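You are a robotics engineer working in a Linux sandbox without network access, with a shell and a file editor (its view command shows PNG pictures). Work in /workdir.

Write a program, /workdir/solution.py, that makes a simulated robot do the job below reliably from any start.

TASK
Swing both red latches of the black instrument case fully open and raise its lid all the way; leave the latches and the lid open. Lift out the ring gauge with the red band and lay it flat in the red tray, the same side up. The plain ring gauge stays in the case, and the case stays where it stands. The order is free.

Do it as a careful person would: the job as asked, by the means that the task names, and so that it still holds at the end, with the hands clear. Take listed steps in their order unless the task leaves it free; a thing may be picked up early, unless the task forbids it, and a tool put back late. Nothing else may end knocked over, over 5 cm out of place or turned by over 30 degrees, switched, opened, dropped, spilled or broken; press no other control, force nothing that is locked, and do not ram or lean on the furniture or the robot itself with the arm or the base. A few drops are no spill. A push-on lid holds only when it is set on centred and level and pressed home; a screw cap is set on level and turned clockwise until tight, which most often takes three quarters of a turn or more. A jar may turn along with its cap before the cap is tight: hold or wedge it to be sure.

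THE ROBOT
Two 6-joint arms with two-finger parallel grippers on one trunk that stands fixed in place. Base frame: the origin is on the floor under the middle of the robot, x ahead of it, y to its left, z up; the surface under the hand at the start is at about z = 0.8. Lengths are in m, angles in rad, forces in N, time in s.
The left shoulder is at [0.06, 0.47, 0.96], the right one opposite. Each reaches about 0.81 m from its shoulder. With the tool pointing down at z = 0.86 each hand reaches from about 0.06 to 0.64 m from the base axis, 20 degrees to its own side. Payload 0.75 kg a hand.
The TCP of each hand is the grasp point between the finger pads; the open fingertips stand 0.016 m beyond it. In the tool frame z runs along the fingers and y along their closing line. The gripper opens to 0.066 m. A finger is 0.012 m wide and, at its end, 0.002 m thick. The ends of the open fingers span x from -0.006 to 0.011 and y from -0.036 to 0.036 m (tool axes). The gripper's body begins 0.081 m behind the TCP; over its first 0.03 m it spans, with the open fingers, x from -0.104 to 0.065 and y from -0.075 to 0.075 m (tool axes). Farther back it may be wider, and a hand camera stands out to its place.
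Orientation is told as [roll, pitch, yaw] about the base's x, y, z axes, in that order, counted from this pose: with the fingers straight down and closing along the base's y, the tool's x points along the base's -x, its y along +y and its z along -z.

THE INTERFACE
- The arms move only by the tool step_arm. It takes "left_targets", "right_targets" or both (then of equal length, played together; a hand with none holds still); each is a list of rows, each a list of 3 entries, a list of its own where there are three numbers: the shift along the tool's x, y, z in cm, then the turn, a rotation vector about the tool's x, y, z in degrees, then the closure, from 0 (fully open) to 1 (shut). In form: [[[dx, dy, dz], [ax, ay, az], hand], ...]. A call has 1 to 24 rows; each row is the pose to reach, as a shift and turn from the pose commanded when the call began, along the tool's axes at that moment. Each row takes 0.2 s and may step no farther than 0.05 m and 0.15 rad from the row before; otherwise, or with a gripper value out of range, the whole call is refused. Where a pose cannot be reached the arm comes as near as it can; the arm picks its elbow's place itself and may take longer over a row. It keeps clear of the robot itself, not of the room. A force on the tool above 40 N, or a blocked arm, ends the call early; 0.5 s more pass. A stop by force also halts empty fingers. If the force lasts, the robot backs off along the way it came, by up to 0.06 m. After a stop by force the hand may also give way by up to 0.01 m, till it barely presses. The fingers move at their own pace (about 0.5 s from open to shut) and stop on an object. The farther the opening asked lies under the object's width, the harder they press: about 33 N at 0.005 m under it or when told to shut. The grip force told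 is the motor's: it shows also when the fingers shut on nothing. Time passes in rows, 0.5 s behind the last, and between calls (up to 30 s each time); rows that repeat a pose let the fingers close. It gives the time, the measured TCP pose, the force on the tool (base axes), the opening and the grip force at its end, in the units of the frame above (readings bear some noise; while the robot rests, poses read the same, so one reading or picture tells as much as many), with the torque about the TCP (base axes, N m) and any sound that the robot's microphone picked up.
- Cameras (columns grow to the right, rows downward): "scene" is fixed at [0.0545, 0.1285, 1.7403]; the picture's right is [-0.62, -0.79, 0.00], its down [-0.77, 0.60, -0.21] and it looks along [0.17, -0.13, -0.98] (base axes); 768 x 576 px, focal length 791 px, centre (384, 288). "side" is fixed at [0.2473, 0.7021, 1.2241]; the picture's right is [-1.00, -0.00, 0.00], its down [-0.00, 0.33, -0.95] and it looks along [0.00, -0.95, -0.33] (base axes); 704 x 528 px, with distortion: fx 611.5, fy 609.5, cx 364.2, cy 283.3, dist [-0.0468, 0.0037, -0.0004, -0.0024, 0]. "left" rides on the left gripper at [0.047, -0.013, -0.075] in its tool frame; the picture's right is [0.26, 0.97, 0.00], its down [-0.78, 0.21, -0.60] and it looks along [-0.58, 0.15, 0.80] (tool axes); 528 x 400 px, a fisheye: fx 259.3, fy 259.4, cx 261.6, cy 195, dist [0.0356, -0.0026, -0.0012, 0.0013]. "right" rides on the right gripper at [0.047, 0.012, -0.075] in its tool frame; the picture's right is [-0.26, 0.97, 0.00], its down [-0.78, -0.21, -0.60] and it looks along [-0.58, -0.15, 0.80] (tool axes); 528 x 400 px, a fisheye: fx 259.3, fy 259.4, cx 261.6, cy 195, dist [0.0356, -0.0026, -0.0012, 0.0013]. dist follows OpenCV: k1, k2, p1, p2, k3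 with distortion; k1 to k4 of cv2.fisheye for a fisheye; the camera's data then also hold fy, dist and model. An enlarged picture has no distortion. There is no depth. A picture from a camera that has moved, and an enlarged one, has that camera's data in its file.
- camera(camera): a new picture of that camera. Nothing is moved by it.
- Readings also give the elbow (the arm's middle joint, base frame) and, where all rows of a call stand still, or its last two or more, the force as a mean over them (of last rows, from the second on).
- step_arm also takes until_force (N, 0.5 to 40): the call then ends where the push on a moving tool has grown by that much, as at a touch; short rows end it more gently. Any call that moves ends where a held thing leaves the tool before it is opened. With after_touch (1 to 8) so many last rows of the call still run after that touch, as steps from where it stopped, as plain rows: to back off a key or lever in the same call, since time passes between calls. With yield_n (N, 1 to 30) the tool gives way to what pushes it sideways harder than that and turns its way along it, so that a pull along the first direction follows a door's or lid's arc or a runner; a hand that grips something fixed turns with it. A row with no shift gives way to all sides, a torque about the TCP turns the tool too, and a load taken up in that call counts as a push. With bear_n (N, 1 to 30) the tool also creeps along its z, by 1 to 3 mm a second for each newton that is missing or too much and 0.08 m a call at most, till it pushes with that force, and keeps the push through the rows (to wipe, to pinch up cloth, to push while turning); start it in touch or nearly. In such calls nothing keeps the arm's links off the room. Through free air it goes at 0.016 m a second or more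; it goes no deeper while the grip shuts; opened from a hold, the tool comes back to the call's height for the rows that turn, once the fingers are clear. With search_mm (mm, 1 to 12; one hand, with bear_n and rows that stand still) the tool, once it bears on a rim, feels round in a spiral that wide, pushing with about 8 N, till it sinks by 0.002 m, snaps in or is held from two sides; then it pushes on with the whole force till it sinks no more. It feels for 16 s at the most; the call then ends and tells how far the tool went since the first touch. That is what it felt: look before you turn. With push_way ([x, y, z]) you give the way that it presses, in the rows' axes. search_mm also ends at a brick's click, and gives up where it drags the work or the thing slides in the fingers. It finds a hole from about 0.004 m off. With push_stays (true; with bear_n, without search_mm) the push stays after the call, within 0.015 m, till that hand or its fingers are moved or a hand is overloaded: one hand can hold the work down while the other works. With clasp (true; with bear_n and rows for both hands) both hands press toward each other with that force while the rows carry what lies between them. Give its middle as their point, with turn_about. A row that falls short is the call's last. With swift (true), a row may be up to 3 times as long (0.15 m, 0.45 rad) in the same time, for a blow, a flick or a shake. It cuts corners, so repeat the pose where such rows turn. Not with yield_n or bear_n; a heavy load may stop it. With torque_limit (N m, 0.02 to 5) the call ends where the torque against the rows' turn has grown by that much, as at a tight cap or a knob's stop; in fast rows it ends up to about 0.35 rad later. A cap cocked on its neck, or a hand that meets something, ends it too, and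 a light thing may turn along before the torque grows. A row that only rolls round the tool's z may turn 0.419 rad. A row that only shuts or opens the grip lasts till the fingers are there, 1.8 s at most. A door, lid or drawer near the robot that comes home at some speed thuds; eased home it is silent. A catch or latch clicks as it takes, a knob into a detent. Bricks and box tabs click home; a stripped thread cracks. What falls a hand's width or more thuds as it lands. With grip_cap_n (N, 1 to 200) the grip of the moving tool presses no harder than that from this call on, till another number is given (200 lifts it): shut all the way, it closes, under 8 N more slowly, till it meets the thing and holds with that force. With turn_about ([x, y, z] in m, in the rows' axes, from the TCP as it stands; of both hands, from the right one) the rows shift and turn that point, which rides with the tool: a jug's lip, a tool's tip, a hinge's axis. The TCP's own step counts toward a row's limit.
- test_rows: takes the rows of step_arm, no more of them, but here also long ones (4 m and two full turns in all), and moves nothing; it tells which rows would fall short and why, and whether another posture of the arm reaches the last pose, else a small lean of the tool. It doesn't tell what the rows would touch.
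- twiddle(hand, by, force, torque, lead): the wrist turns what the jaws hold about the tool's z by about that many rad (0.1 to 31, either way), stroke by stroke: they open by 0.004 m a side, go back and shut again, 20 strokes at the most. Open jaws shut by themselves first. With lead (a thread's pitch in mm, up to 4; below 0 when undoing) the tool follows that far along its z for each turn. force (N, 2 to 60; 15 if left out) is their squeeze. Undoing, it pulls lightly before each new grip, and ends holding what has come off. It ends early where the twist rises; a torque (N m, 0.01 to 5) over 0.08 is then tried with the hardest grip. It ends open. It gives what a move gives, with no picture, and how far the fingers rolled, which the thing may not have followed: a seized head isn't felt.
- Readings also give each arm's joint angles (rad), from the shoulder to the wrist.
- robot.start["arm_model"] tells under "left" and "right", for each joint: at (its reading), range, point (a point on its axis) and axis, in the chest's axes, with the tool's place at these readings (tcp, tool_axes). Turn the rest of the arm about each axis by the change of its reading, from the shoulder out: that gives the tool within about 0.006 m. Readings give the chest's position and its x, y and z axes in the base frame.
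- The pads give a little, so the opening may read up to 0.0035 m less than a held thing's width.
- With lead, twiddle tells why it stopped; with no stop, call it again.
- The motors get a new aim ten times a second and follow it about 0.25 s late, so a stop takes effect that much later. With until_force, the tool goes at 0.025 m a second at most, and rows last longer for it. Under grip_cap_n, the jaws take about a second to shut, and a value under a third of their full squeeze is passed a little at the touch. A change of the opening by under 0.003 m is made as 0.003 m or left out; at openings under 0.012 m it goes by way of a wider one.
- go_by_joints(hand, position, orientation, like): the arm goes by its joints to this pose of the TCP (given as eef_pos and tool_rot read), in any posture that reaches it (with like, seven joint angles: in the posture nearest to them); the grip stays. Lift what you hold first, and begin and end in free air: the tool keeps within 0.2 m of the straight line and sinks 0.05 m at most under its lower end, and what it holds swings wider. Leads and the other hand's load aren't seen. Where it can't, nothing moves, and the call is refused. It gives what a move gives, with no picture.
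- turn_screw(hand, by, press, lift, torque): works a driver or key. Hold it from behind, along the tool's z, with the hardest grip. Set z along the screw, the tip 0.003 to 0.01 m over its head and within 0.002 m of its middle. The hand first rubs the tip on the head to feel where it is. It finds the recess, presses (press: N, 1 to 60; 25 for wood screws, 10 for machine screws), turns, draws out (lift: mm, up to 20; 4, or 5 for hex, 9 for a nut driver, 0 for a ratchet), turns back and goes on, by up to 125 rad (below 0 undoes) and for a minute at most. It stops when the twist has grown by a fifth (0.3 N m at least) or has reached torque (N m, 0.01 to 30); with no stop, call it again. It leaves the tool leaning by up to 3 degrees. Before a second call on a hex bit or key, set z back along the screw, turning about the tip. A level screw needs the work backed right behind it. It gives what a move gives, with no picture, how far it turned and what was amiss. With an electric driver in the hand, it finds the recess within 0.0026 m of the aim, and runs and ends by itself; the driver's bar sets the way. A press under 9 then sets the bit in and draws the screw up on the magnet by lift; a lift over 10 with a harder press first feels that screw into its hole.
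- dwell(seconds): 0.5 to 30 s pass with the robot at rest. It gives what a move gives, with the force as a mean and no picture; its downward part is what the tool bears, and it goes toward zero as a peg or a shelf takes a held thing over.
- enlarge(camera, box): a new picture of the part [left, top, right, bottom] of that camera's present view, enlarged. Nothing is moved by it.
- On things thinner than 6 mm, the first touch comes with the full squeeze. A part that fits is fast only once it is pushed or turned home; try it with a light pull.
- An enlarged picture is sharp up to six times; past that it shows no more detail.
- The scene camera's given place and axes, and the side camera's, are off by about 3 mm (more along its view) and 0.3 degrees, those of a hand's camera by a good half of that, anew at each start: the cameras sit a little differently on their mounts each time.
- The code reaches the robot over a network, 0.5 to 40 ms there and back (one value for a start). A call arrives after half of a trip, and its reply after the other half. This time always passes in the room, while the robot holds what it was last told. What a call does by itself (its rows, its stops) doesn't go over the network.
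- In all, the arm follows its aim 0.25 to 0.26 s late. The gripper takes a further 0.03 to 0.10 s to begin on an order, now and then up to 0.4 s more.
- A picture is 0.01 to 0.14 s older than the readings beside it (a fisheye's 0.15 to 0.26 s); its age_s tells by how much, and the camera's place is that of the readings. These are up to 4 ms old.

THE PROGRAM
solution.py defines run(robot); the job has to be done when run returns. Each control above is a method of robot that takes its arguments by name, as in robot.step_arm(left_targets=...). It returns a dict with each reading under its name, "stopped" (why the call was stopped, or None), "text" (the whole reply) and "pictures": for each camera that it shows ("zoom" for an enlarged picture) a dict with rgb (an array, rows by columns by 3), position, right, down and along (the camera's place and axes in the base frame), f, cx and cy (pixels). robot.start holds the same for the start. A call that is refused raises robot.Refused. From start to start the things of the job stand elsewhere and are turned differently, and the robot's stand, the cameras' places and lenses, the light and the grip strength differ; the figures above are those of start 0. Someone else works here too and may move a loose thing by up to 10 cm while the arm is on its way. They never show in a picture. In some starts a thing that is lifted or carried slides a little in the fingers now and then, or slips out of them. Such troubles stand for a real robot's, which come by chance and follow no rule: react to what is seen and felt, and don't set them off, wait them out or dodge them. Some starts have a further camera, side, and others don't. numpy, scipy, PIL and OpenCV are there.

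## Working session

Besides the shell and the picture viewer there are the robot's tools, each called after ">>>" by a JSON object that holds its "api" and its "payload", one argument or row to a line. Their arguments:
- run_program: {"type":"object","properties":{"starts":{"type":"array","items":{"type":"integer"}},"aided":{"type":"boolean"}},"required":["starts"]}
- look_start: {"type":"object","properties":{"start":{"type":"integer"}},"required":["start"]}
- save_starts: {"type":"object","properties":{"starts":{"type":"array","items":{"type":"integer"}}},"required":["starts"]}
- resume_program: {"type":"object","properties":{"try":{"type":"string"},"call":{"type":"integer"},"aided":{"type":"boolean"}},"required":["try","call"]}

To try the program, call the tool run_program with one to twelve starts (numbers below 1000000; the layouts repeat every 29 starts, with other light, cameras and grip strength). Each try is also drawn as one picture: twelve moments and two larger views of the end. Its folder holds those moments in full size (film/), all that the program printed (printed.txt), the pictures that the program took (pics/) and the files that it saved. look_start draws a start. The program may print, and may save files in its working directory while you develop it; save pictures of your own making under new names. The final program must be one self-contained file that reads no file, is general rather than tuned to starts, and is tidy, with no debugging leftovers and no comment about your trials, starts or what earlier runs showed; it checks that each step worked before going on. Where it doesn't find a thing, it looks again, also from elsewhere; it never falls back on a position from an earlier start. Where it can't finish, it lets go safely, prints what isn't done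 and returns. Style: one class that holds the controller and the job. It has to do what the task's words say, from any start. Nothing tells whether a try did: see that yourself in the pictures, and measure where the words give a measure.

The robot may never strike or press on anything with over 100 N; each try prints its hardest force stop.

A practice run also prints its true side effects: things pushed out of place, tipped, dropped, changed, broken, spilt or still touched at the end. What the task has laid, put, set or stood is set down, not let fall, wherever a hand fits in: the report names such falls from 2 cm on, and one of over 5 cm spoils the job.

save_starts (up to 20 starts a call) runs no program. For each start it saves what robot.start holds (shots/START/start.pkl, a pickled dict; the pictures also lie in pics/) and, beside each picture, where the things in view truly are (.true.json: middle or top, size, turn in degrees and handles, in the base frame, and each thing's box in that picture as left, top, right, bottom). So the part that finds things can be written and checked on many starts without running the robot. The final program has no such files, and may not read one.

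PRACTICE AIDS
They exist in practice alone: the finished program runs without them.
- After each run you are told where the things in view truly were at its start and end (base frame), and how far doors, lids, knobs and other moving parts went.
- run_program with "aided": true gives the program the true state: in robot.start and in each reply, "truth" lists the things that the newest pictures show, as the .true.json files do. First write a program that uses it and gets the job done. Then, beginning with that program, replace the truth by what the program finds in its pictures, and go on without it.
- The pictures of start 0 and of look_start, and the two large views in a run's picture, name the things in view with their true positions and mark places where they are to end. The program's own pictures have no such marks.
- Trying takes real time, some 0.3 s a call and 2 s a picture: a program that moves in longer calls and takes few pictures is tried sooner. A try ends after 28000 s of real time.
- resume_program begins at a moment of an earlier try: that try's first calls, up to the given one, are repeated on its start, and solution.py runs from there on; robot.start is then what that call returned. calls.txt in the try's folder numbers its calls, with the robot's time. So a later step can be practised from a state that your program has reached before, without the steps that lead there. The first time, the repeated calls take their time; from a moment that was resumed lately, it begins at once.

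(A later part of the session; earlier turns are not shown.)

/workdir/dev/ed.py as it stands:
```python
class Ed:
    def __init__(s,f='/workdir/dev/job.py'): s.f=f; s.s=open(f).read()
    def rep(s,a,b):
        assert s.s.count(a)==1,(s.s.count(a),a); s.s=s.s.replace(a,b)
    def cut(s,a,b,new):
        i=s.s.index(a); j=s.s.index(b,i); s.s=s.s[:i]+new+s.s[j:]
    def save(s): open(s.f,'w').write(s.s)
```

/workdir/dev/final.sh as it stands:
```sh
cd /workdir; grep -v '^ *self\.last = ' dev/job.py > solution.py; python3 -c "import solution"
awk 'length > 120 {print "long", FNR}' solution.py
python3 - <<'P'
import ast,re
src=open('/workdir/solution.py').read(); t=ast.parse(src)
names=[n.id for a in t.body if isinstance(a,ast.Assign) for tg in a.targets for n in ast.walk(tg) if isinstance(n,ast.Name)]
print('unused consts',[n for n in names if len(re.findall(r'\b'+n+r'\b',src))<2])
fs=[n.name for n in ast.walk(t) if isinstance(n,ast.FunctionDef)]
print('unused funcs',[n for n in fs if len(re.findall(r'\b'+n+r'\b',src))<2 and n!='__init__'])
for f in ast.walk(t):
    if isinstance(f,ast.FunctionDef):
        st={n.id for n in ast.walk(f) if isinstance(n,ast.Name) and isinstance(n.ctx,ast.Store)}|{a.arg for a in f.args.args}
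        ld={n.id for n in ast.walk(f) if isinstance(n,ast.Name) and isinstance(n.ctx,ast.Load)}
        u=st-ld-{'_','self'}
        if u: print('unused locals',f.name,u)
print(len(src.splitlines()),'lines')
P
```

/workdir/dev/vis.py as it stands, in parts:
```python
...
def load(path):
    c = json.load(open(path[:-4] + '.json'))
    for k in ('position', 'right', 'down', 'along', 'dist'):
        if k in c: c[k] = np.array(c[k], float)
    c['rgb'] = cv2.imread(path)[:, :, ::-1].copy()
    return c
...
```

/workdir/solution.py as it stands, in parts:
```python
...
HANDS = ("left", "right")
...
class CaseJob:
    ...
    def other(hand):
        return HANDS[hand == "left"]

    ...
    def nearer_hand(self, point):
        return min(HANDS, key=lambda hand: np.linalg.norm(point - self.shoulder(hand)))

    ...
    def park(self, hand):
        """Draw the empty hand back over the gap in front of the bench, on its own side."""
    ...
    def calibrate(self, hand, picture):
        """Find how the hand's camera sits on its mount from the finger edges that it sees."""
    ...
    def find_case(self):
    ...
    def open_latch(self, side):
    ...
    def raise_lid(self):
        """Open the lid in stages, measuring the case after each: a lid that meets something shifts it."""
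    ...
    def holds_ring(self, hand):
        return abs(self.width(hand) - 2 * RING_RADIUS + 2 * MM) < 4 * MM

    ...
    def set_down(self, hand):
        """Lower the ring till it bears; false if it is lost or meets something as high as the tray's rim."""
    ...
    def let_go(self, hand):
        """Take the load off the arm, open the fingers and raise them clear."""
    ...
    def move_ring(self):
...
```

```bash
cd /workdir && cat > /tmp/p.py <<'E'
import sys; sys.path.insert(0,'dev')
from ed import Ed
e=Ed()
e.cut('    def run(self):','def run(robot):','''    def withdraw(self, hand):
        """Set down what the hand may still hold, and take it clear of the bench."""
        if self.load[hand]:
            self.set_down(hand)
            self.let_go(hand)
        self.park(hand)

    def run(self):
        troubles = RuntimeError, ValueError, self.robot.Refused
        try:
            for hand in HANDS:
                self.calibrate(hand, self.robot.start["pictures"][hand])
            self.find_case()
            last = self.nearer_hand(self.case_origin)
            self.open_latch(self.other(last))
            self.open_latch(last)
            self.raise_lid()
            self.move_ring()
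        except troubles as trouble:
            print(f"Stopped: {trouble}")
        for hand in HANDS:
            with contextlib.suppress(*troubles):
                self.withdraw(hand)
        print("Not done: " + ", ".join(self.undone) if self.undone else "The job is done.")


''')
e.rep('''    def holds_ring(self, hand):
''','''    def holds_ring(self, hand):
''')
e.save()
E
python3 /tmp/p.py && sh dev/final.sh && cp solution.py dev/old/final_v9.py && grep -n 'open(\|import \|print(\|#' solution.py | grep -v -- '-----' | cut -c1-150
```

```text
unused consts []
unused funcs []
1201 lines
2:import contextlib
3:import itertools
5:import cv2
6:import numpy as np
7:from scipy.ndimage import map_coordinates
8:from scipy.optimize import least_squares, minimize
9:from scipy.spatial.transform import Rotation
16:# The robot. Points on the fingers are given in the tool's axes.
18:# How far each joint trails its order while it turns back or on; the shoulder more for each metre of reach.
35:# The case. Its origin lies between the latch pivots; x points to the hinge, y to the left.
47:# The ring gauge, whose band runs round its middle, and the tray.
77:        # What the looks at the latches refine: both arms' joint offsets, and the case's x, y and yaw.
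1193:            print(f"Stopped: {trouble}")
1197:        print("Not done: " + ", ".join(self.undone) if self.undone else "The job is done.")
```

>>> {"api": "run_program", "payload": {
  "starts": [74,75,76,77,78,79,80,81,82,83,84,85]
}}

```text
start 74: the program ran to its end; ended at 183 s after 128 calls; force stops 0; side effects: none; picture: runs/031_start74/film.png
truly, at the start (base frame, m): left case latch middle [0.341, 0.031, 0.836], turned to 0.0 degrees (shut 0.0, open 80.0); right case latch middle [0.341, -0.153, 0.836], turned to 0.0 degrees (shut 0.0, open 80.0); instrument case lid middle [0.44, -0.061, 0.85], turned to -0.0 degrees (shut 0.0, open 100.0); red-banded ring gauge middle [0.44, -0.111, 0.814], turned -88.0 degrees; scrap tray middle [0.439, -0.252, 0.812], turned -1.0 degrees; projector focus dial middle [0.535, -0.28, 0.86], turned to -0.0 degrees (shut 0.0, open 200.0); projector lamp switch middle [0.535, -0.2, 0.86], turned to -0.0 degrees (shut 0.0, open 70.0); instrument case middle [0.433, -0.061, 0.818], turned -90.0 degrees; projector stage middle [0.7, -0.32, 0.938], slid to 0.0 (shut -0.01, open 0.01); test order middle [0.46, -0.5, 0.8], its own corners [[0.348, -0.437, 0.801], [0.363, -0.585, 0.8], [0.572, -0.563, 0.8], [0.557, -0.415, 0.8]], 100% lying open
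truly, at the end (base frame, m): left case latch middle [0.328, 0.05, 0.817], turned to 80.0 degrees (shut 0.0, open 80.0); right case latch middle [0.308, -0.133, 0.817], turned to 80.0 degrees (shut 0.0, open 80.0); instrument case lid middle [0.548, -0.067, 0.923], turned to 100.0 degrees (shut 0.0, open 100.0); red-banded ring gauge middle [0.438, -0.25, 0.813], turned -109.0 degrees; scrap tray middle [0.439, -0.252, 0.812], turned -1.0 degrees; plain impact blank middle [0.4, 0.405, 0.809], turned -86.0 degrees; notched impact bar middle [0.4, 0.495, 0.809], turned -89.0 degrees; plain impact blank middle [0.44, 0.405, 0.809], turned -87.0 degrees; steel specimen tray middle [0.44, 0.45, 0.808], turned -90.0 degrees; notched impact bar middle [0.44, 0.495, 0.809], turned -92.0 degrees; test order middle [0.46, -0.5, 0.8], its own corners [[0.348, -0.437, 0.801], [0.363, -0.585, 0.8], [0.572, -0.563, 0.8], [0.557, -0.415, 0.8]], 100% lying open; plain impact blank middle [0.48, 0.405, 0.809], turned -88.0 degrees; notched impact bar middle [0.48, 0.495, 0.809], turned -94.0 degrees; projector focus dial middle [0.535, -0.28, 0.86], turned to -0.0 degrees (shut 0.0, open 200.0); cooling bath power switch middle [0.555, 0.56, 0.865], turned to -0.0 degrees (shut 0.0, open 70.0); projector lamp switch middle [0.535, -0.2, 0.86], turned to -0.0 degrees (shut 0.0, open 70.0)
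truly, parts that move: left case latch turns from 0 (shut) to 80 (open) degrees: 0 at the start, 0 to 80 on the way, 80 at the end; right case latch turns from 0 (shut) to 80 (open) degrees: 0 at the start, 0 to 80 on the way, 80 at the end; instrument case lid turns from 0 (shut) to 100 (open) degrees: -0 at the start, -0 to 100 on the way, 100 at the end; projector focus dial turns from 0 (shut) to 200 (open) degrees: -0 at the start, -0 to -0 on the way, -0 at the end; projector lamp switch turns from 0 (shut) to 70 (open) degrees: -0 at the start, -0 to -0 on the way, -0 at the end; projector stage slides from -10 (shut) to 10 (open) mm: 0 at the start, 0 to 0 on the way, 0 at the end; cooling bath power switch turns from 0 (shut) to 70 (open) degrees: -0 at the start, -0 to -0 on the way, -0 at the end; middle window bench drawer slides from 0 (shut) to 380 (open) mm: 0 at the start, 0 to 0 on the way, 0 at the end
The job is done.

start 75: the program ran to its end; ended at 188 s after 128 calls; force stops 0; side effects: none; picture: runs/031_start75/film.png
truly, at the start (base frame, m): left case latch middle [0.341, 0.233, 0.836], turned to 0.0 degrees (shut 0.0, open 80.0); right case latch middle [0.341, 0.049, 0.836], turned to 0.0 degrees (shut 0.0, open 80.0); instrument case lid middle [0.44, 0.141, 0.85], turned to -0.0 degrees (shut 0.0, open 100.0); scrap tray middle [0.382, -0.079, 0.812], turned 179.0 degrees; instrument case middle [0.433, 0.141, 0.818], turned -90.0 degrees; plain impact blank middle [0.4, 0.455, 0.809], turned -86.0 degrees; plain impact blank middle [0.44, 0.455, 0.809], turned -87.0 degrees; test order middle [0.46, -0.45, 0.8], its own corners [[0.348, -0.387, 0.801], [0.363, -0.535, 0.8], [0.572, -0.513, 0.8],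 [0.557, -0.365, 0.8]], 100% lying open; notching machine clamp lever middle [0.69, 0.335, 1.023], turned to 0.0 degrees (shut 0.0, open 70.0); plain impact blank middle [0.48, 0.455, 0.809], turned -88.0 degrees; steel specimen tray middle [0.44, 0.5, 0.808], turned -90.0 degrees; notching clamp jaw middle [0.699, 0.28, 0.978], slid to 0.0 (shut 0.0, open 0.013); notched impact bar middle [0.4, 0.545, 0.809], turned -89.0 degrees; notched impact bar middle [0.44, 0.545, 0.809], turned -92.0 degrees; notching ram middle [0.743, 0.28, 1.163], slid to 0.0 (shut 0.0, open 0.12); projector stage wheel middle [0.64, -0.469, 0.871], turned to 0.0 degrees (shut -360.0, open 360.0)
truly, at the end (base frame, m): left case latch middle [0.332, 0.233, 0.817], turned to 80.0 degrees (shut 0.0, open 80.0); right case latch middle [0.332, 0.049, 0.817], turned to 80.0 degrees (shut 0.0, open 80.0); instrument case lid middle [0.564, 0.141, 0.923], turned to 100.0 degrees (shut 0.0, open 100.0); red-banded ring gauge middle [0.382, -0.079, 0.813], turned -103.0 degrees; scrap tray middle [0.383, -0.078, 0.812], turned 179.0 degrees; plain impact blank middle [0.4, 0.455, 0.809], turned -86.0 degrees; plain impact blank middle [0.44, 0.455, 0.809], turned -87.0 degrees; steel specimen tray middle [0.44, 0.5, 0.808], turned -90.0 degrees; test order middle [0.46, -0.45, 0.8], its own corners [[0.348, -0.387, 0.801], [0.363, -0.535, 0.8], [0.572, -0.513, 0.8], [0.557, -0.365, 0.8]], 100% lying open; plain impact blank middle [0.48, 0.455, 0.809], turned -88.0 degrees; thread ring gauge middle [0.444, 0.191, 0.814], turned -88.0 degrees; projector focus dial middle [0.535, -0.23, 0.86], turned to -0.0 degrees (shut 0.0, open 200.0)
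truly, parts that move: left case latch turns from 0 (shut) to 80 (open) degrees: 0 at the start, 0 to 80 on the way, 80 at the end; right case latch turns from 0 (shut) to 80 (open) degrees: 0 at the start, 0 to 80 on the way, 80 at the end; instrument case lid turns from 0 (shut) to 100 (open) degrees: -0 at the start, -0 to 100 on the way, 100 at the end; notching machine clamp lever turns from 0 (shut) to 70 (open) degrees: 0 at the start, 0 to 0 on the way, 0 at the end; notching clamp jaw slides from 0 (shut) to 13 (open) mm: 0 at the start, 0 to 0 on the way, 0 at the end; notching ram slides from 0 (shut) to 120 (open) mm: 0 at the start, 0 to 0 on the way, 0 at the end; projector stage wheel turns from -360 (shut) to 360 (open) degrees: 0 at the start, 0 to 0 on the way, 0 at the end; projector focus dial turns from 0 (shut) to 200 (open) degrees: -0 at the start, -0 to -0 on the way, -0 at the end
The job is done.

start 76: the program ran to its end; ended at 197 s after 130 calls; force stops 0; side effects: none; picture: runs/031_start76/film.png
truly, at the start (base frame, m): left case latch middle [0.341, 0.133, 0.836], turned to 0.0 degrees (shut 0.0, open 80.0); right case latch middle [0.341, -0.051, 0.836], turned to 0.0 degrees (shut 0.0, open 80.0); instrument case lid middle [0.44, 0.041, 0.85], turned to -0.0 degrees (shut 0.0, open 100.0); scrap tray middle [0.487, -0.182, 0.812], turned -87.0 degrees; thread ring gauge middle [0.44, 0.091, 0.814], turned -88.0 degrees; instrument case middle [0.433, 0.041, 0.818], turned -90.0 degrees; plain impact blank middle [0.4, 0.355, 0.809], turned -86.0 degrees; plain impact blank middle [0.44, 0.355, 0.809], turned -87.0 degrees; plain impact blank middle [0.48, 0.355, 0.809], turned -88.0 degrees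; notching machine clamp lever middle [0.69, 0.235, 1.023], turned to 0.0 degrees (shut 0.0, open 70.0); projector lamp switch middle [0.535, -0.25, 0.86], turned to -0.0 degrees (shut 0.0, open 70.0); steel specimen tray middle [0.44, 0.4, 0.808], turned -90.0 degrees; notched impact bar middle [0.4, 0.445, 0.809], turned -89.0 degrees; notched impact bar middle [0.44, 0.445, 0.809], turned -92.0 degrees; projector focus dial middle [0.535, -0.33, 0.86], turned to -0.0 degrees (shut 0.0, open 200.0); notching ram middle [0.743, 0.18, 1.163], slid to 0.0 (shut 0.0, open 0.12)
truly, at the end (base frame, m): left case latch middle [0.338, 0.138, 0.817], turned to 80.0 degrees (shut 0.0, open 80.0); right case latch middle [0.334, -0.046, 0.817], turned to 80.0 degrees (shut 0.0, open 80.0); instrument case lid middle [0.568, 0.041, 0.923], turned to 100.0 degrees (shut 0.0, open 100.0); red-banded ring gauge middle [0.481, -0.18, 0.813], turned -103.0 degrees; scrap tray middle [0.487, -0.182, 0.812], turned -87.0 degrees; notched impact bar middle [0.4, 0.445, 0.809], turned -89.0 degrees; plain impact blank middle [0.4, 0.355, 0.809], turned -86.0 degrees; notched impact bar middle [0.44, 0.445, 0.809], turned -92.0 degrees; steel specimen tray middle [0.44, 0.4, 0.808], turned -90.0 degrees; plain impact blank middle [0.44, 0.355, 0.809], turned -87.0 degrees; notched impact bar middle [0.48, 0.445, 0.809], turned -94.0 degrees; plain impact blank middle [0.48, 0.355, 0.809], turned -88.0 degrees; test order middle [0.46, -0.55, 0.8], its own corners [[0.348, -0.487, 0.801], [0.363, -0.635, 0.8], [0.572, -0.613, 0.8], [0.557, -0.465, 0.8]], 100% lying open; projector focus dial middle [0.535, -0.33, 0.86], turned to -0.0 degrees (shut 0.0, open 200.0); projector lamp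 switch middle [0.535, -0.25, 0.86], turned to -0.0 degrees (shut 0.0, open 70.0)
truly, parts that move: left case latch turns from 0 (shut) to 80 (open) degrees: 0 at the start, 0 to 80 on the way, 80 at the end; right case latch turns from 0 (shut) to 80 (open) degrees: 0 at the start, 0 to 80 on the way, 80 at the end; instrument case lid turns from 0 (shut) to 100 (open) degrees: -0 at the start, -0 to 100 on the way, 100 at the end; notching machine clamp lever turns from 0 (shut) to 70 (open) degrees: 0 at the start, 0 to 0 on the way, 0 at the end; projector lamp switch turns from 0 (shut) to 70 (open) degrees: -0 at the start, -0 to -0 on the way, -0 at the end; projector focus dial turns from 0 (shut) to 200 (open) degrees: -0 at the start, -0 to -0 on the way, -0 at the end; notching ram slides from 0 (shut) to 120 (open) mm: 0 at the start, 0 to 0 on the way, 0 at the end; cooling bath temperature dial turns from 0 (shut) to 120 (open) degrees: -0 at the start, -0 to -0 on the way, -0 at the end
The job is done.

start 77: the program ran to its end; ended at 195 s after 130 calls; force stops 0; side effects: none; picture: runs/031_start77/film.png
truly, at the start (base frame, m): left case latch middle [0.385, 0.112, 0.836], turned to 0.0 degrees (shut 0.0, open 80.0); right case latch middle [0.385, -0.072, 0.836], turned to 0.0 degrees (shut 0.0, open 80.0); instrument case lid middle [0.484, 0.02, 0.85], turned to -0.0 degrees (shut 0.0, open 100.0); scrap tray middle [0.46, -0.285, 0.812], turned 132.0 degrees; instrument case middle [0.477, 0.02, 0.818], turned -90.0 degrees; projector lamp switch middle [0.535, -0.2, 0.86], turned to -0.0 degrees (shut 0.0, open 70.0); projector focus dial middle [0.535, -0.28, 0.86], turned to -0.0 degrees (shut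 0.0, open 200.0)
truly, at the end (base frame, m): left case latch middle [0.379, 0.114, 0.817], turned to 80.0 degrees (shut 0.0, open 80.0); right case latch middle [0.377, -0.07, 0.817], turned to 80.0 degrees (shut 0.0, open 80.0); instrument case lid middle [0.61, 0.019, 0.923], turned to 100.0 degrees (shut 0.0, open 100.0); red-banded ring gauge middle [0.454, -0.294, 0.813], turned -111.0 degrees; scrap tray middle [0.456, -0.285, 0.812], turned 132.0 degrees; plain impact blank middle [0.4, 0.405, 0.809], turned -86.0 degrees; notched impact bar middle [0.4, 0.495, 0.809], turned -89.0 degrees; plain impact blank middle [0.44, 0.405, 0.809], turned -87.0 degrees; steel specimen tray middle [0.44, 0.45, 0.808], turned -90.0 degrees; notched impact bar middle [0.44, 0.495, 0.809], turned -92.0 degrees; plain impact blank middle [0.48, 0.405, 0.809], turned -88.0 degrees; test order middle [0.46, -0.5, 0.8], its own corners [[0.348, -0.437, 0.801], [0.363, -0.585, 0.8], [0.572, -0.563, 0.8], [0.557, -0.415, 0.8]], 100% lying open; notched impact bar middle [0.48, 0.495, 0.809], turned -94.0 degrees; projector focus dial middle [0.535, -0.28, 0.86], turned to -0.0 degrees (shut 0.0, open 200.0)
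truly, parts that move: left case latch turns from 0 (shut) to 80 (open) degrees: 0 at the start, 0 to 80 on the way, 80 at the end; right case latch turns from 0 (shut) to 80 (open) degrees: 0 at the start, 0 to 80 on the way, 80 at the end; instrument case lid turns from 0 (shut) to 100 (open) degrees: -0 at the start, -0 to 100 on the way, 100 at the end; projector lamp switch turns from 0 (shut) to 70 (open) degrees: -0 at the start, -0 to -0 on the way, -0 at the end; projector focus dial turns from 0 (shut) to 200 (open) degrees: -0 at the start, -0 to -0 on the way, -0 at the end; cooling bath power switch turns from 0 (shut) to 70 (open) degrees: -0 at the start, -0 to -0 on the way, -0 at the end; projector stage slides from -10 (shut) to 10 (open) mm: 0 at the start, 0 to 0 on the way, 0 at the end; right window bench top drawer slides from 0 (shut) to 380 (open) mm: 0 at the start, 0 to 0 on the way, 0 at the end
The job is done.

start 78: the program ran to its end; ended at 186 s after 125 calls; force stops 0; side effects: none; picture: runs/031_start78/film.png
truly, at the start (base frame, m): left case latch middle [0.341, 0.042, 0.836], turned to 0.0 degrees (shut 0.0, open 80.0); right case latch middle [0.341, -0.142, 0.836], turned to 0.0 degrees (shut 0.0, open 80.0); instrument case lid middle [0.44, -0.05, 0.85], turned to -0.0 degrees (shut 0.0, open 100.0); scrap tray middle [0.365, -0.261, 0.812], turned -92.0 degrees; projector lamp switch middle [0.535, -0.2, 0.86], turned to -0.0 degrees (shut 0.0, open 70.0); thread ring gauge middle [0.44, 0.0, 0.814], turned -88.0 degrees; instrument case middle [0.433, -0.05, 0.818], turned -90.0 degrees; projector focus dial middle [0.535, -0.28, 0.86], turned to -0.0 degrees (shut 0.0, open 200.0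)
truly, at the end (base frame, m): left case latch middle [0.33, 0.057, 0.817], turned to 80.0 degrees (shut 0.0, open 80.0); right case latch middle [0.309, -0.125, 0.817], turned to 80.0 degrees (shut 0.0, open 80.0); instrument case lid middle [0.55, -0.061, 0.923], turned to 100.0 degrees (shut 0.0, open 100.0); red-banded ring gauge middle [0.371, -0.269, 0.813], turned -105.0 degrees; scrap tray middle [0.372, -0.269, 0.812], turned -89.0 degrees; test order middle [0.46, -0.5, 0.8], its own corners [[0.348, -0.437, 0.801], [0.363, -0.585, 0.8], [0.572, -0.563, 0.8], [0.557, -0.415, 0.8]], 100% lying open; projector focus dial middle [0.535, -0.28, 0.86], turned to -0.0 degrees (shut 0.0, open 200.0); projector lamp switch middle [0.535, -0.2, 0.86], turned to -0.0 degrees (shut 0.0, open 70.0)
truly, parts that move: left case latch turns from 0 (shut) to 80 (open) degrees: 0 at the start, 0 to 80 on the way, 80 at the end; right case latch turns from 0 (shut) to 80 (open) degrees: 0 at the start, 0 to 80 on the way, 80 at the end; instrument case lid turns from 0 (shut) to 100 (open) degrees: -0 at the start, -0 to 100 on the way, 100 at the end; projector lamp switch turns from 0 (shut) to 70 (open) degrees: -0 at the start, -0 to -0 on the way, -0 at the end; projector focus dial turns from 0 (shut) to 200 (open) degrees: -0 at the start, -0 to -0 on the way, -0 at the end; middle window bench drawer slides from 0 (shut) to 380 (open) mm: 0 at the start, 0 to 0 on the way, 0 at the end; notching machine clamp lever turns from 0 (shut) to 70 (open) degrees: 0 at the start, 0 to 0 on the way, 0 at the end; notching clamp jaw slides from 0 (shut) to 13 (open) mm: 0 at the start, 0 to 0 on the way, 0 at the end
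The job is done.

start 79: the program ran to its end; ended at 221 s after 155 calls; force stops 0; side effects: none; picture: runs/031_start79/film.png
truly, at the start (base frame, m): left case latch middle [0.341, 0.251, 0.836], turned to 0.0 degrees (shut 0.0, open 80.0); right case latch middle [0.341, 0.067, 0.836], turned to 0.0 degrees (shut 0.0, open 80.0); instrument case lid middle [0.44, 0.159, 0.85], turned to -0.0 degrees (shut 0.0, open 100.0); red-banded ring gauge middle [0.44, 0.109, 0.814], turned -88.0 degrees; scrap tray middle [0.421, -0.151, 0.812], turned 24.0 degrees; instrument case middle [0.433, 0.159, 0.818], turned -90.0 degrees; plain impact blank middle [0.4, 0.405, 0.809], turned -86.0 degrees; test order middle [0.46, -0.5, 0.8], its own corners [[0.348, -0.437, 0.801], [0.363, -0.585, 0.8], [0.572, -0.563, 0.8], [0.557, -0.415, 0.8]], 100% lying open; plain impact blank middle [0.44, 0.405, 0.809], turned -87.0 degrees; plain impact blank middle [0.48, 0.405, 0.809], turned -88.0 degrees; notching machine clamp lever middle [0.69, 0.285, 1.023], turned to 0.0 degrees (shut 0.0, open 70.0); steel specimen tray middle [0.44, 0.45, 0.808], turned -90.0 degrees; projector focus dial middle [0.535, -0.28, 0.86], turned to -0.0 degrees (shut 0.0, open 200.0); notching clamp jaw middle [0.699, 0.23, 0.978], slid to 0.0 (shut 0.0, open 0.013); notched impact bar middle [0.4, 0.495, 0.809], turned -89.0 degrees; notched impact bar middle [0.44, 0.495, 0.809], turned -92.0 degrees
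truly, at the end (base frame, m): left case latch middle [0.337, 0.245, 0.817], turned to 80.0 degrees (shut 0.0, open 80.0); right case latch middle [0.339, 0.061, 0.817], turned to 80.0 degrees (shut 0.0, open 80.0); instrument case lid middle [0.569, 0.155, 0.923], turned to 99.8 degrees (shut 0.0, open 100.0); red-banded ring gauge middle [0.416, -0.15, 0.813], turned -107.0 degrees; scrap tray middle [0.42, -0.152, 0.812], turned 24.0 degrees; plain impact blank middle [0.4, 0.405, 0.809], turned -86.0 degrees; notched impact bar middle [0.4, 0.495, 0.809], turned -89.0 degrees; plain impact blank middle [0.44, 0.405, 0.809], turned -87.0 degrees; steel specimen tray middle [0.44, 0.45, 0.808], turned -90.0 degrees; notched impact bar middle [0.44, 0.495, 0.809], turned -92.0 degrees; test order middle [0.46, -0.5, 0.8], its own corners [[0.348, -0.437, 0.801], [0.363, -0.585, 0.8], [0.572, -0.563, 0.8], [0.557, -0.415, 0.8]], 100% lying open; plain impact blank middle [0.48, 0.405, 0.809], turned -88.0 degrees; notched impact bar middle [0.48, 0.495, 0.809], turned -94.0 degrees; projector focus dial middle [0.535, -0.28, 0.86], turned to -0.0 degrees (shut 0.0, open 200.0); thread ring gauge middle [0.449, 0.205, 0.814], turned -87.0 degrees; instrument case middle [0.443, 0.154, 0.818], turned -89.0 degrees
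truly, parts that move: left case latch turns from 0 (shut) to 80 (open) degrees: 0 at the start, 0 to 80 on the way, 80 at the end; right case latch turns from 0 (shut) to 80 (open) degrees: 0 at the start, 0 to 80 on the way, 80 at the end; instrument case lid turns from 0 (shut) to 100 (open) degrees: -0 at the start, -0 to 99.8 on the way, 99.8 at the end; notching machine clamp lever turns from 0 (shut) to 70 (open) degrees: 0 at the start, 0 to 0 on the way, 0 at the end; projector focus dial turns from 0 (shut) to 200 (open) degrees: -0 at the start, -0 to -0 on the way, -0 at the end; notching clamp jaw slides from 0 (shut) to 13 (open) mm: 0 at the start, 0 to 0 on the way, 0 at the end; projector stage wheel turns from -360 (shut) to 360 (open) degrees: 0 at the start, 0 to 0 on the way, 0 at the end; projector lamp switch turns from 0 (shut) to 70 (open) degrees: -0 at the start, -0 to -0 on the way, -0 at the end
The job is done.

start 80: the program ran to its end; ended at 202 s after 138 calls; force stops 0; side effects: none; picture: runs/031_start80/film.png
truly, at the start (base frame, m): left case latch middle [0.391, 0.131, 0.836], turned to 0.0 degrees (shut 0.0, open 80.0); right case latch middle [0.391, -0.053, 0.836], turned to 0.0 degrees (shut 0.0, open 80.0); instrument case lid middle [0.49, 0.039, 0.85], turned to -0.0 degrees (shut 0.0, open 100.0); scrap tray middle [0.456, -0.217, 0.812], turned 7.0 degrees; thread ring gauge middle [0.49, 0.089, 0.814], turned -88.0 degrees; instrument case middle [0.483, 0.039, 0.818], turned -90.0 degrees; plain impact blank middle [0.45, 0.355, 0.809], turned -86.0 degrees; projector lamp switch middle [0.585, -0.25, 0.86], turned to -0.0 degrees (shut 0.0, open 70.0); plain impact blank middle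 [0.49, 0.355, 0.809], turned -87.0 degrees
truly, at the end (base frame, m): left case latch middle [0.389, 0.133, 0.817], turned to 80.0 degrees (shut 0.0, open 80.0); right case latch middle [0.388, -0.051, 0.817], turned to 80.0 degrees (shut 0.0, open 80.0); instrument case lid middle [0.619, 0.039, 0.923], turned to 99.5 degrees (shut 0.0, open 100.0); red-banded ring gauge middle [0.454, -0.22, 0.813], turned -104.0 degrees; scrap tray middle [0.455, -0.22, 0.812], turned 6.0 degrees; notched impact bar middle [0.45, 0.445, 0.809], turned -89.0 degrees; plain impact blank middle [0.45, 0.355, 0.809], turned -86.0 degrees; notched impact bar middle [0.49, 0.445, 0.809], turned -92.0 degrees; steel specimen tray middle [0.49, 0.4, 0.808], turned -90.0 degrees; plain impact blank middle [0.49, 0.355, 0.809], turned -87.0 degrees; notched impact bar middle [0.53, 0.445, 0.809], turned -94.0 degrees; plain impact blank middle [0.53, 0.355, 0.809], turned -88.0 degrees; test order middle [0.51, -0.55, 0.8], its own corners [[0.398, -0.487, 0.801], [0.413, -0.635, 0.8], [0.622, -0.613, 0.8], [0.607, -0.465, 0.8]], 100% lying open
truly, parts that move: left case latch turns from 0 (shut) to 80 (open) degrees: 0 at the start, 0 to 80 on the way, 80 at the end; right case latch turns from 0 (shut) to 80 (open) degrees: 0 at the start, 0 to 80 on the way, 80 at the end; instrument case lid turns from 0 (shut) to 100 (open) degrees: -0 at the start, -0 to 99.5 on the way, 99.5 at the end; projector lamp switch turns from 0 (shut) to 70 (open) degrees: -0 at the start, -0 to -0 on the way, -0 at the end; projector focus dial turns from 0 (shut) to 200 (open) degrees: -0 at the start, -0 to -0 on the way, -0 at the end; middle window bench drawer slides from 0 (shut) to 380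 (open) mm: 0 at the start, 0 to 0 on the way, 0 at the end; notching machine wheel turns from 0 (shut) to 720 (open) degrees: 0 at the start, 0 to 0 on the way, 0 at the end; right window bench top drawer slides from 0 (shut) to 380 (open) mm: 0 at the start, 0 to 0 on the way, 0 at the end
The job is done.

start 81: the program ran to its end; ended at 198 s after 135 calls; force stops 0; side effects: none; picture: runs/031_start81/film.png
truly, at the start (base frame, m): left case latch middle [0.291, 0.117, 0.836], turned to 0.0 degrees (shut 0.0, open 80.0); right case latch middle [0.291, -0.067, 0.836], turned to 0.0 degrees (shut 0.0, open 80.0); instrument case lid middle [0.39, 0.025, 0.85], turned to -0.0 degrees (shut 0.0, open 100.0); scrap tray middle [0.36, -0.277, 0.812], turned -94.0 degrees; thread ring gauge middle [0.39, 0.075, 0.814], turned -88.0 degrees; projector lamp switch middle [0.485, -0.15, 0.86], turned to -0.0 degrees (shut 0.0, open 70.0); instrument case middle [0.383, 0.025, 0.818], turned -90.0 degrees; projector focus dial middle [0.485, -0.23, 0.86], turned to -0.0 degrees (shut 0.0, open 200.0); notching machine clamp lever middle [0.64, 0.335, 1.023], turned to 0.0 degrees (shut 0.0, open 70.0); notching machine wheel middle [0.66, 0.154, 0.923], turned to 0.0 degrees (shut 0.0, open 720.0)
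truly, at the end (base frame, m): left case latch middle [0.284, 0.121, 0.817], turned to 80.0 degrees (shut 0.0, open 80.0); right case latch middle [0.282, -0.063, 0.817], turned to 80.0 degrees (shut 0.0, open 80.0); instrument case lid middle [0.515, 0.028, 0.923], turned to 100.0 degrees (shut 0.0, open 100.0); red-banded ring gauge middle [0.355, -0.278, 0.813], turned -105.0 degrees; scrap tray middle [0.36, -0.277, 0.812], turned -94.0 degrees; plain impact blank middle [0.35, 0.455, 0.809], turned -86.0 degrees; plain impact blank middle [0.39, 0.455, 0.809], turned -87.0 degrees; steel specimen tray middle [0.39, 0.5, 0.808], turned -90.0 degrees; test order middle [0.41, -0.45, 0.8], its own corners [[0.298, -0.387, 0.801], [0.313, -0.535, 0.8], [0.522, -0.513, 0.8], [0.507, -0.365, 0.8]], 100% lying open; projector focus dial middle [0.485, -0.23, 0.86], turned to -0.0 degrees (shut 0.0, open 200.0); projector stage wheel middle [0.59, -0.469, 0.871], turned to 0.0 degrees (shut -360.0, open 360.0); projector lamp switch middle [0.485, -0.15, 0.86], turned to -0.0 degrees (shut 0.0, open 70.0)
truly, parts that move: left case latch turns from 0 (shut) to 80 (open) degrees: 0 at the start, 0 to 80 on the way, 80 at the end; right case latch turns from 0 (shut) to 80 (open) degrees: 0 at the start, 0 to 80 on the way, 80 at the end; instrument case lid turns from 0 (shut) to 100 (open) degrees: -0 at the start, -0 to 100 on the way, 100 at the end; projector lamp switch turns from 0 (shut) to 70 (open) degrees: -0 at the start, -0 to -0 on the way, -0 at the end; projector focus dial turns from 0 (shut) to 200 (open) degrees: -0 at the start, -0 to -0 on the way, -0 at the end; notching machine clamp lever turns from 0 (shut) to 70 (open) degrees: 0 at the start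, 0 to 0 on the way, 0 at the end; notching machine wheel turns from 0 (shut) to 720 (open) degrees: 0 at the start, 0 to 0 on the way, 0 at the end; cooling bath power switch turns from 0 (shut) to 70 (open) degrees: -0 at the start, -0 to -0 on the way, -0 at the end
The job is done.

start 82: the program ran to its end; ended at 349 s after 252 calls; force stops 0; side effects: none; picture: runs/031_start82/film.png
truly, at the start (base frame, m): left case latch middle [0.341, 0.114, 0.836], turned to 0.0 degrees (shut 0.0, open 80.0); right case latch middle [0.341, -0.07, 0.836], turned to 0.0 degrees (shut 0.0, open 80.0); instrument case lid middle [0.44, 0.022, 0.85], turned to -0.0 degrees (shut 0.0, open 100.0); scrap tray middle [0.401, -0.205, 0.812], turned -89.0 degrees; thread ring gauge middle [0.44, 0.072, 0.814], turned -88.0 degrees; instrument case middle [0.433, 0.022, 0.818], turned -90.0 degrees; projector lamp switch middle [0.535, -0.15, 0.86], turned to -0.0 degrees (shut 0.0, open 70.0); projector focus dial middle [0.535, -0.23, 0.86], turned to -0.0 degrees (shut 0.0, open 200.0); notching machine clamp lever middle [0.69, 0.335, 1.023], turned to 0.0 degrees (shut 0.0, open 70.0); plain impact blank middle [0.4, 0.455, 0.809], turned -86.0 degrees; notching machine wheel middle [0.71, 0.154, 0.923], turned to 0.0 degrees (shut 0.0, open 720.0)
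truly, at the end (base frame, m): left case latch middle [0.333, 0.116, 0.817], turned to 80.0 degrees (shut 0.0, open 80.0); right case latch middle [0.331, -0.068, 0.817], turned to 80.0 degrees (shut 0.0, open 80.0); instrument case lid middle [0.564, 0.022, 0.923], turned to 100.0 degrees (shut 0.0, open 100.0); red-banded ring gauge middle [0.4, -0.205, 0.813], turned -116.0 degrees; scrap tray middle [0.4, -0.206, 0.812], turned -88.0 degrees; test order middle [0.46, -0.45, 0.8], its own corners [[0.348, -0.387, 0.801], [0.363, -0.535, 0.8], [0.572, -0.513, 0.8], [0.557, -0.365, 0.8]], 100% lying open; steel specimen tray middle [0.44, 0.5, 0.808], turned -90.0 degrees; projector focus dial middle [0.535, -0.23, 0.86], turned to -0.0 degrees (shut 0.0, open 200.0)
truly, parts that move: left case latch turns from 0 (shut) to 80 (open) degrees: 0 at the start, 0 to 80 on the way, 80 at the end; right case latch turns from 0 (shut) to 80 (open) degrees: 0 at the start, 0 to 80 on the way, 80 at the end; instrument case lid turns from 0 (shut) to 100 (open) degrees: -0 at the start, -0 to 100 on the way, 100 at the end; projector lamp switch turns from 0 (shut) to 70 (open) degrees: -0 at the start, -0 to -0 on the way, -0 at the end; projector focus dial turns from 0 (shut) to 200 (open) degrees: -0 at the start, -0 to -0 on the way, -0 at the end; notching machine clamp lever turns from 0 (shut) to 70 (open) degrees: 0 at the start, 0 to 0 on the way, 0 at the end; notching machine wheel turns from 0 (shut) to 720 (open) degrees: 0 at the start, 0 to 0 on the way, 0 at the end; right window bench top drawer slides from 0 (shut) to 380 (open) mm: 0 at the start, 0 to 0 on the way, 0 at the end
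The job is done.

start 83: the program ran to its end; ended at 178 s after 129 calls; force stops 0; side effects: none; picture: runs/031_start83/film.png
truly, at the start (base frame, m): left case latch middle [0.291, -0.009, 0.836], turned to 0.0 degrees (shut 0.0, open 80.0); right case latch middle [0.291, -0.193, 0.836], turned to 0.0 degrees (shut 0.0, open 80.0); instrument case lid middle [0.39, -0.101, 0.85], turned to -0.0 degrees (shut 0.0, open 100.0); scrap tray middle [0.376, -0.315, 0.812], turned 86.0 degrees; notched impact bar middle [0.35, 0.445, 0.809], turned -89.0 degrees; projector lamp switch middle [0.485, -0.25, 0.86], turned to -0.0 degrees (shut 0.0, open 70.0); cooling bath power switch middle [0.505, 0.51, 0.865], turned to -0.0 degrees (shut 0.0, open 70.0); notched impact bar middle [0.39, 0.445, 0.809], turned -92.0 degrees; plain impact blank middle [0.35, 0.355, 0.809], turned -86.0 degrees; steel specimen tray middle [0.39, 0.4, 0.808], turned -90.0 degrees; notched impact bar middle [0.43, 0.445, 0.809], turned -94.0 degrees; projector focus dial middle [0.485, -0.33, 0.86], turned to -0.0 degrees (shut 0.0, open 200.0); instrument case middle [0.383, -0.101, 0.818], turned -90.0 degrees; plain impact blank middle [0.39, 0.355, 0.809], turned -87.0 degrees; cooling bath temperature dial middle [0.505, 0.6, 0.865], turned to -0.0 degrees (shut 0.0, open 120.0); plain impact blank middle [0.43, 0.355, 0.809], turned -88.0 degrees
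truly, at the end (base frame, m): left case latch middle [0.273, 0.001, 0.817], turned to 80.0 degrees (shut 0.0, open 80.0); right case latch middle [0.258, -0.182, 0.817], turned to 80.0 degrees (shut 0.0, open 80.0); instrument case lid middle [0.497, -0.11, 0.923], turned to 100.0 degrees (shut 0.0, open 100.0); red-banded ring gauge middle [0.375, -0.317, 0.813], turned -110.0 degrees; scrap tray middle [0.378, -0.318, 0.812], turned 86.0 degrees; notched impact bar middle [0.35, 0.445, 0.809], turned -89.0 degrees; plain impact blank middle [0.35, 0.355, 0.809], turned -86.0 degrees; notched impact bar middle [0.39, 0.445, 0.809], turned -92.0 degrees; steel specimen tray middle [0.39, 0.4, 0.808], turned -90.0 degrees; plain impact blank middle [0.39, 0.355, 0.809], turned -87.0 degrees; notched impact bar middle [0.43, 0.445, 0.809], turned -94.0 degrees; plain impact blank middle [0.43, 0.355, 0.809], turned -88.0 degrees; projector focus dial middle [0.485, -0.33, 0.86], turned to -0.0 degrees (shut 0.0, open 200.0); cooling bath power switch middle [0.505, 0.51, 0.865], turned to -0.0 degrees (shut 0.0, open 70.0); test order middle [0.41, -0.55, 0.8], its own corners [[0.298, -0.487, 0.801], [0.313, -0.635, 0.8], [0.522, -0.613, 0.8], [0.507, -0.465, 0.8]], 100% lying open; projector lamp switch middle [0.485, -0.25, 0.86], turned to -0.0 degrees (shut 0.0, open 70.0)
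truly, parts that move: left case latch turns from 0 (shut) to 80 (open) degrees: 0 at the start, 0 to 80 on the way, 80 at the end; right case latch turns from 0 (shut) to 80 (open) degrees: 0 at the start, 0 to 80 on the way, 80 at the end; instrument case lid turns from 0 (shut) to 100 (open) degrees: -0 at the start, -0 to 100 on the way, 100 at the end; projector lamp switch turns from 0 (shut) to 70 (open) degrees: -0 at the start, -0 to -0 on the way, -0 at the end; cooling bath power switch turns from 0 (shut) to 70 (open) degrees: -0 at the start, -0 to -0 on the way, -0 at the end; projector focus dial turns from 0 (shut) to 200 (open) degrees: -0 at the start, -0 to -0 on the way, -0 at the end; cooling bath temperature dial turns from 0 (shut) to 120 (open) degrees: -0 at the start, -0 to -0 on the way, -0 at the end; notching machine clamp lever turns from 0 (shut) to 70 (open) degrees: 0 at the start, 0 to 0 on the way, 0 at the end
The job is done.

start 84: the program ran to its end; ended at 209 s after 143 calls; force stops 0; side effects: none; picture: runs/031_start84/film.png
truly, at the start (base frame, m): left case latch middle [0.341, 0.17, 0.836], turned to 0.0 degrees (shut 0.0, open 80.0); right case latch middle [0.341, -0.014, 0.836], turned to 0.0 degrees (shut 0.0, open 80.0); instrument case lid middle [0.44, 0.078, 0.85], turned to -0.0 degrees (shut 0.0, open 100.0); red-banded ring gauge middle [0.44, 0.028, 0.814], turned -88.0 degrees; scrap tray middle [0.454, -0.28, 0.812], turned -21.0 degrees; plain impact blank middle [0.4, 0.305, 0.809], turned -86.0 degrees; instrument case middle [0.433, 0.078, 0.818], turned -90.0 degrees; plain impact blank middle [0.44, 0.305, 0.809], turned -87.0 degrees; plain impact blank middle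 [0.48, 0.305, 0.809], turned -88.0 degrees; notching machine clamp lever middle [0.69, 0.185, 1.023], turned to 0.0 degrees (shut 0.0, open 70.0); steel specimen tray middle [0.44, 0.35, 0.808], turned -90.0 degrees; notched impact bar middle [0.4, 0.395, 0.809], turned -89.0 degrees; notched impact bar middle [0.44, 0.395, 0.809], turned -92.0 degrees; notching clamp jaw middle [0.699, 0.13, 0.978], slid to 0.0 (shut 0.0, open 0.013); notching ram middle [0.743, 0.13, 1.163], slid to 0.0 (shut 0.0, open 0.12); notched impact bar middle [0.48, 0.395, 0.809], turned -94.0 degrees
truly, at the end (base frame, m): left case latch middle [0.335, 0.174, 0.817], turned to 80.0 degrees (shut 0.0, open 80.0); right case latch middle [0.33, -0.01, 0.817], turned to 80.0 degrees (shut 0.0, open 80.0); instrument case lid middle [0.564, 0.075, 0.923], turned to 100.0 degrees (shut 0.0, open 100.0); red-banded ring gauge middle [0.451, -0.28, 0.813], turned -112.0 degrees; scrap tray middle [0.452, -0.281, 0.812], turned -21.0 degrees; notched impact bar middle [0.4, 0.395, 0.809], turned -89.0 degrees; plain impact blank middle [0.4, 0.305, 0.809], turned -86.0 degrees; notched impact bar middle [0.44, 0.395, 0.809], turned -92.0 degrees; steel specimen tray middle [0.44, 0.35, 0.808], turned -90.0 degrees; plain impact blank middle [0.44, 0.305, 0.809], turned -87.0 degrees; notched impact bar middle [0.48, 0.395, 0.809], turned -94.0 degrees; projector focus dial middle [0.535, -0.38, 0.86], turned to -0.0 degrees (shut 0.0, open 200.0); projector lamp switch middle [0.535, -0.3, 0.86], turned to -0.0 degrees (shut 0.0, open 70.0); plain impact blank middle [0.48, 0.305, 0.809], turned -88.0 degrees; cooling bath power switch middle [0.555, 0.46, 0.865], turned to -0.0 degrees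 (shut 0.0, open 70.0); test order middle [0.46, -0.6, 0.8], its own corners [[0.348, -0.537, 0.801], [0.363, -0.685, 0.8], [0.572, -0.663, 0.8], [0.557, -0.515, 0.8]], 100% lying open
truly, parts that move: left case latch turns from 0 (shut) to 80 (open) degrees: 0 at the start, 0 to 80 on the way, 80 at the end; right case latch turns from 0 (shut) to 80 (open) degrees: 0 at the start, 0 to 80 on the way, 80 at the end; instrument case lid turns from 0 (shut) to 100 (open) degrees: -0 at the start, -0 to 100 on the way, 100 at the end; notching machine clamp lever turns from 0 (shut) to 70 (open) degrees: 0 at the start, 0 to 0 on the way, 0 at the end; notching clamp jaw slides from 0 (shut) to 13 (open) mm: 0 at the start, 0 to 0 on the way, 0 at the end; notching ram slides from 0 (shut) to 120 (open) mm: 0 at the start, 0 to 0 on the way, 0 at the end; cooling bath power switch turns from 0 (shut) to 70 (open) degrees: -0 at the start, -0 to -0 on the way, -0 at the end; cooling bath temperature dial turns from 0 (shut) to 120 (open) degrees: -0 at the start, -0 to -0 on the way, -0 at the end
The job is done.

start 85: the program ran to its end; ended at 180 s after 124 calls; force stops 0; side effects: none; picture: runs/031_start85/film.png
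truly, at the start (base frame, m): left case latch middle [0.391, 0.001, 0.836], turned to 0.0 degrees (shut 0.0, open 80.0); right case latch middle [0.391, -0.183, 0.836], turned to 0.0 degrees (shut 0.0, open 80.0); instrument case lid middle [0.49, -0.091, 0.85], turned to -0.0 degrees (shut 0.0, open 100.0); scrap tray middle [0.503, -0.334, 0.812], turned 135.0 degrees; notched impact bar middle [0.45, 0.445, 0.809], turned -89.0 degrees; notched impact bar middle [0.49, 0.445, 0.809], turned -92.0 degrees; cooling bath power switch middle [0.605, 0.51, 0.865], turned to -0.0 degrees (shut 0.0, open 70.0); plain impact blank middle [0.45, 0.355, 0.809], turned -86.0 degrees; steel specimen tray middle [0.49, 0.4, 0.808], turned -90.0 degrees; notched impact bar middle [0.53, 0.445, 0.809], turned -94.0 degrees; plain impact blank middle [0.49, 0.355, 0.809], turned -87.0 degrees; cooling bath temperature dial middle [0.605, 0.6, 0.865], turned to -0.0 degrees (shut 0.0, open 120.0); plain impact blank middle [0.53, 0.355, 0.809], turned -88.0 degrees; instrument case middle [0.483, -0.091, 0.818], turned -90.0 degrees; specimen tongs middle [0.495, 0.694, 0.815], turned -90.0 degrees; projector lamp switch middle [0.585, -0.25, 0.86], turned to -0.0 degrees (shut 0.0, open 70.0)
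truly, at the end (base frame, m): left case latch middle [0.377, 0.014, 0.817], turned to 80.0 degrees (shut 0.0, open 80.0); right case latch middle [0.359, -0.169, 0.817], turned to 80.0 degrees (shut 0.0, open 80.0); instrument case lid middle [0.599, -0.101, 0.923], turned to 100.0 degrees (shut 0.0, open 100.0); red-banded ring gauge middle [0.503, -0.334, 0.813], turned -115.0 degrees; scrap tray middle [0.503, -0.334, 0.812], turned 135.0 degrees; notched impact bar middle [0.45, 0.445, 0.809], turned -89.0 degrees; plain impact blank middle [0.45, 0.355, 0.809], turned -86.0 degrees; notched impact bar middle [0.49, 0.445, 0.809], turned -92.0 degrees; steel specimen tray middle [0.49, 0.4, 0.808], turned -90.0 degrees; plain impact blank middle [0.49, 0.355, 0.809], turned -87.0 degrees; notched impact bar middle [0.53, 0.445, 0.809], turned -94.0 degrees; plain impact blank middle [0.53, 0.355, 0.809], turned -88.0 degrees; test order middle [0.51, -0.55, 0.8], its own corners [[0.398, -0.487, 0.801], [0.413, -0.635, 0.8], [0.622, -0.613, 0.8], [0.607, -0.465, 0.8]], 100% lying open; projector focus dial middle [0.585, -0.33, 0.86], turned to -0.0 degrees (shut 0.0, open 200.0)
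truly, parts that move: left case latch turns from 0 (shut) to 80 (open) degrees: 0 at the start, 0 to 80 on the way, 80 at the end; right case latch turns from 0 (shut) to 80 (open) degrees: 0 at the start, 0 to 80 on the way, 80 at the end; instrument case lid turns from 0 (shut) to 100 (open) degrees: -0 at the start, -0 to 100 on the way, 100 at the end; cooling bath power switch turns from 0 (shut) to 70 (open) degrees: -0 at the start, -0 to -0 on the way, -0 at the end; cooling bath temperature dial turns from 0 (shut) to 120 (open) degrees: -0 at the start, -0 to -0 on the way, -0 at the end; projector lamp switch turns from 0 (shut) to 70 (open) degrees: -0 at the start, -0 to -0 on the way, -0 at the end; projector focus dial turns from 0 (shut) to 200 (open) degrees: -0 at the start, -0 to -0 on the way, -0 at the end; middle window bench drawer slides from 0 (shut) to 380 (open) mm: 0 at the start, 0 to 0 on the way, 0 at the end
The job is done.
```

```bash
cd /workdir && ls runs | tail -30 && wc -l solution.py && cmp solution.py dev/old/final_v9.py && echo same; ls runs/031_start82; grep -c . runs/031_*/calls.txt; cat runs/031_*/printed.txt
```

```text
029_start45
029_start46
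029_start48
029_start51
029_start52
029_start55
030_start62
030_start63
030_start64
030_start65
030_start66
030_start67
030_start68
030_start69
030_start70
030_start71
030_start72
030_start73
031_start74
031_start75
031_start76
031_start77
031_start78
031_start79
031_start80
031_start81
031_start82
031_start83
031_start84
031_start85
1201 solution.py
same
calls.txt
film
film.png
pics
printed.txt
solution.py
runs/031_start74/calls.txt:128
runs/031_start75/calls.txt:128
runs/031_start76/calls.txt:130
runs/031_start77/calls.txt:130
runs/031_start78/calls.txt:125
runs/031_start79/calls.txt:155
runs/031_start80/calls.txt:138
runs/031_start81/calls.txt:135
runs/031_start82/calls.txt:252
runs/031_start83/calls.txt:129
runs/031_start84/calls.txt:143
runs/031_start85/calls.txt:124
The job is done.
The job is done.
The job is done.
The job is done.
The job is done.
The job is done.
The job is done.
The job is done.
The job is done.
The job is done.
The job is done.
The job is done.
```

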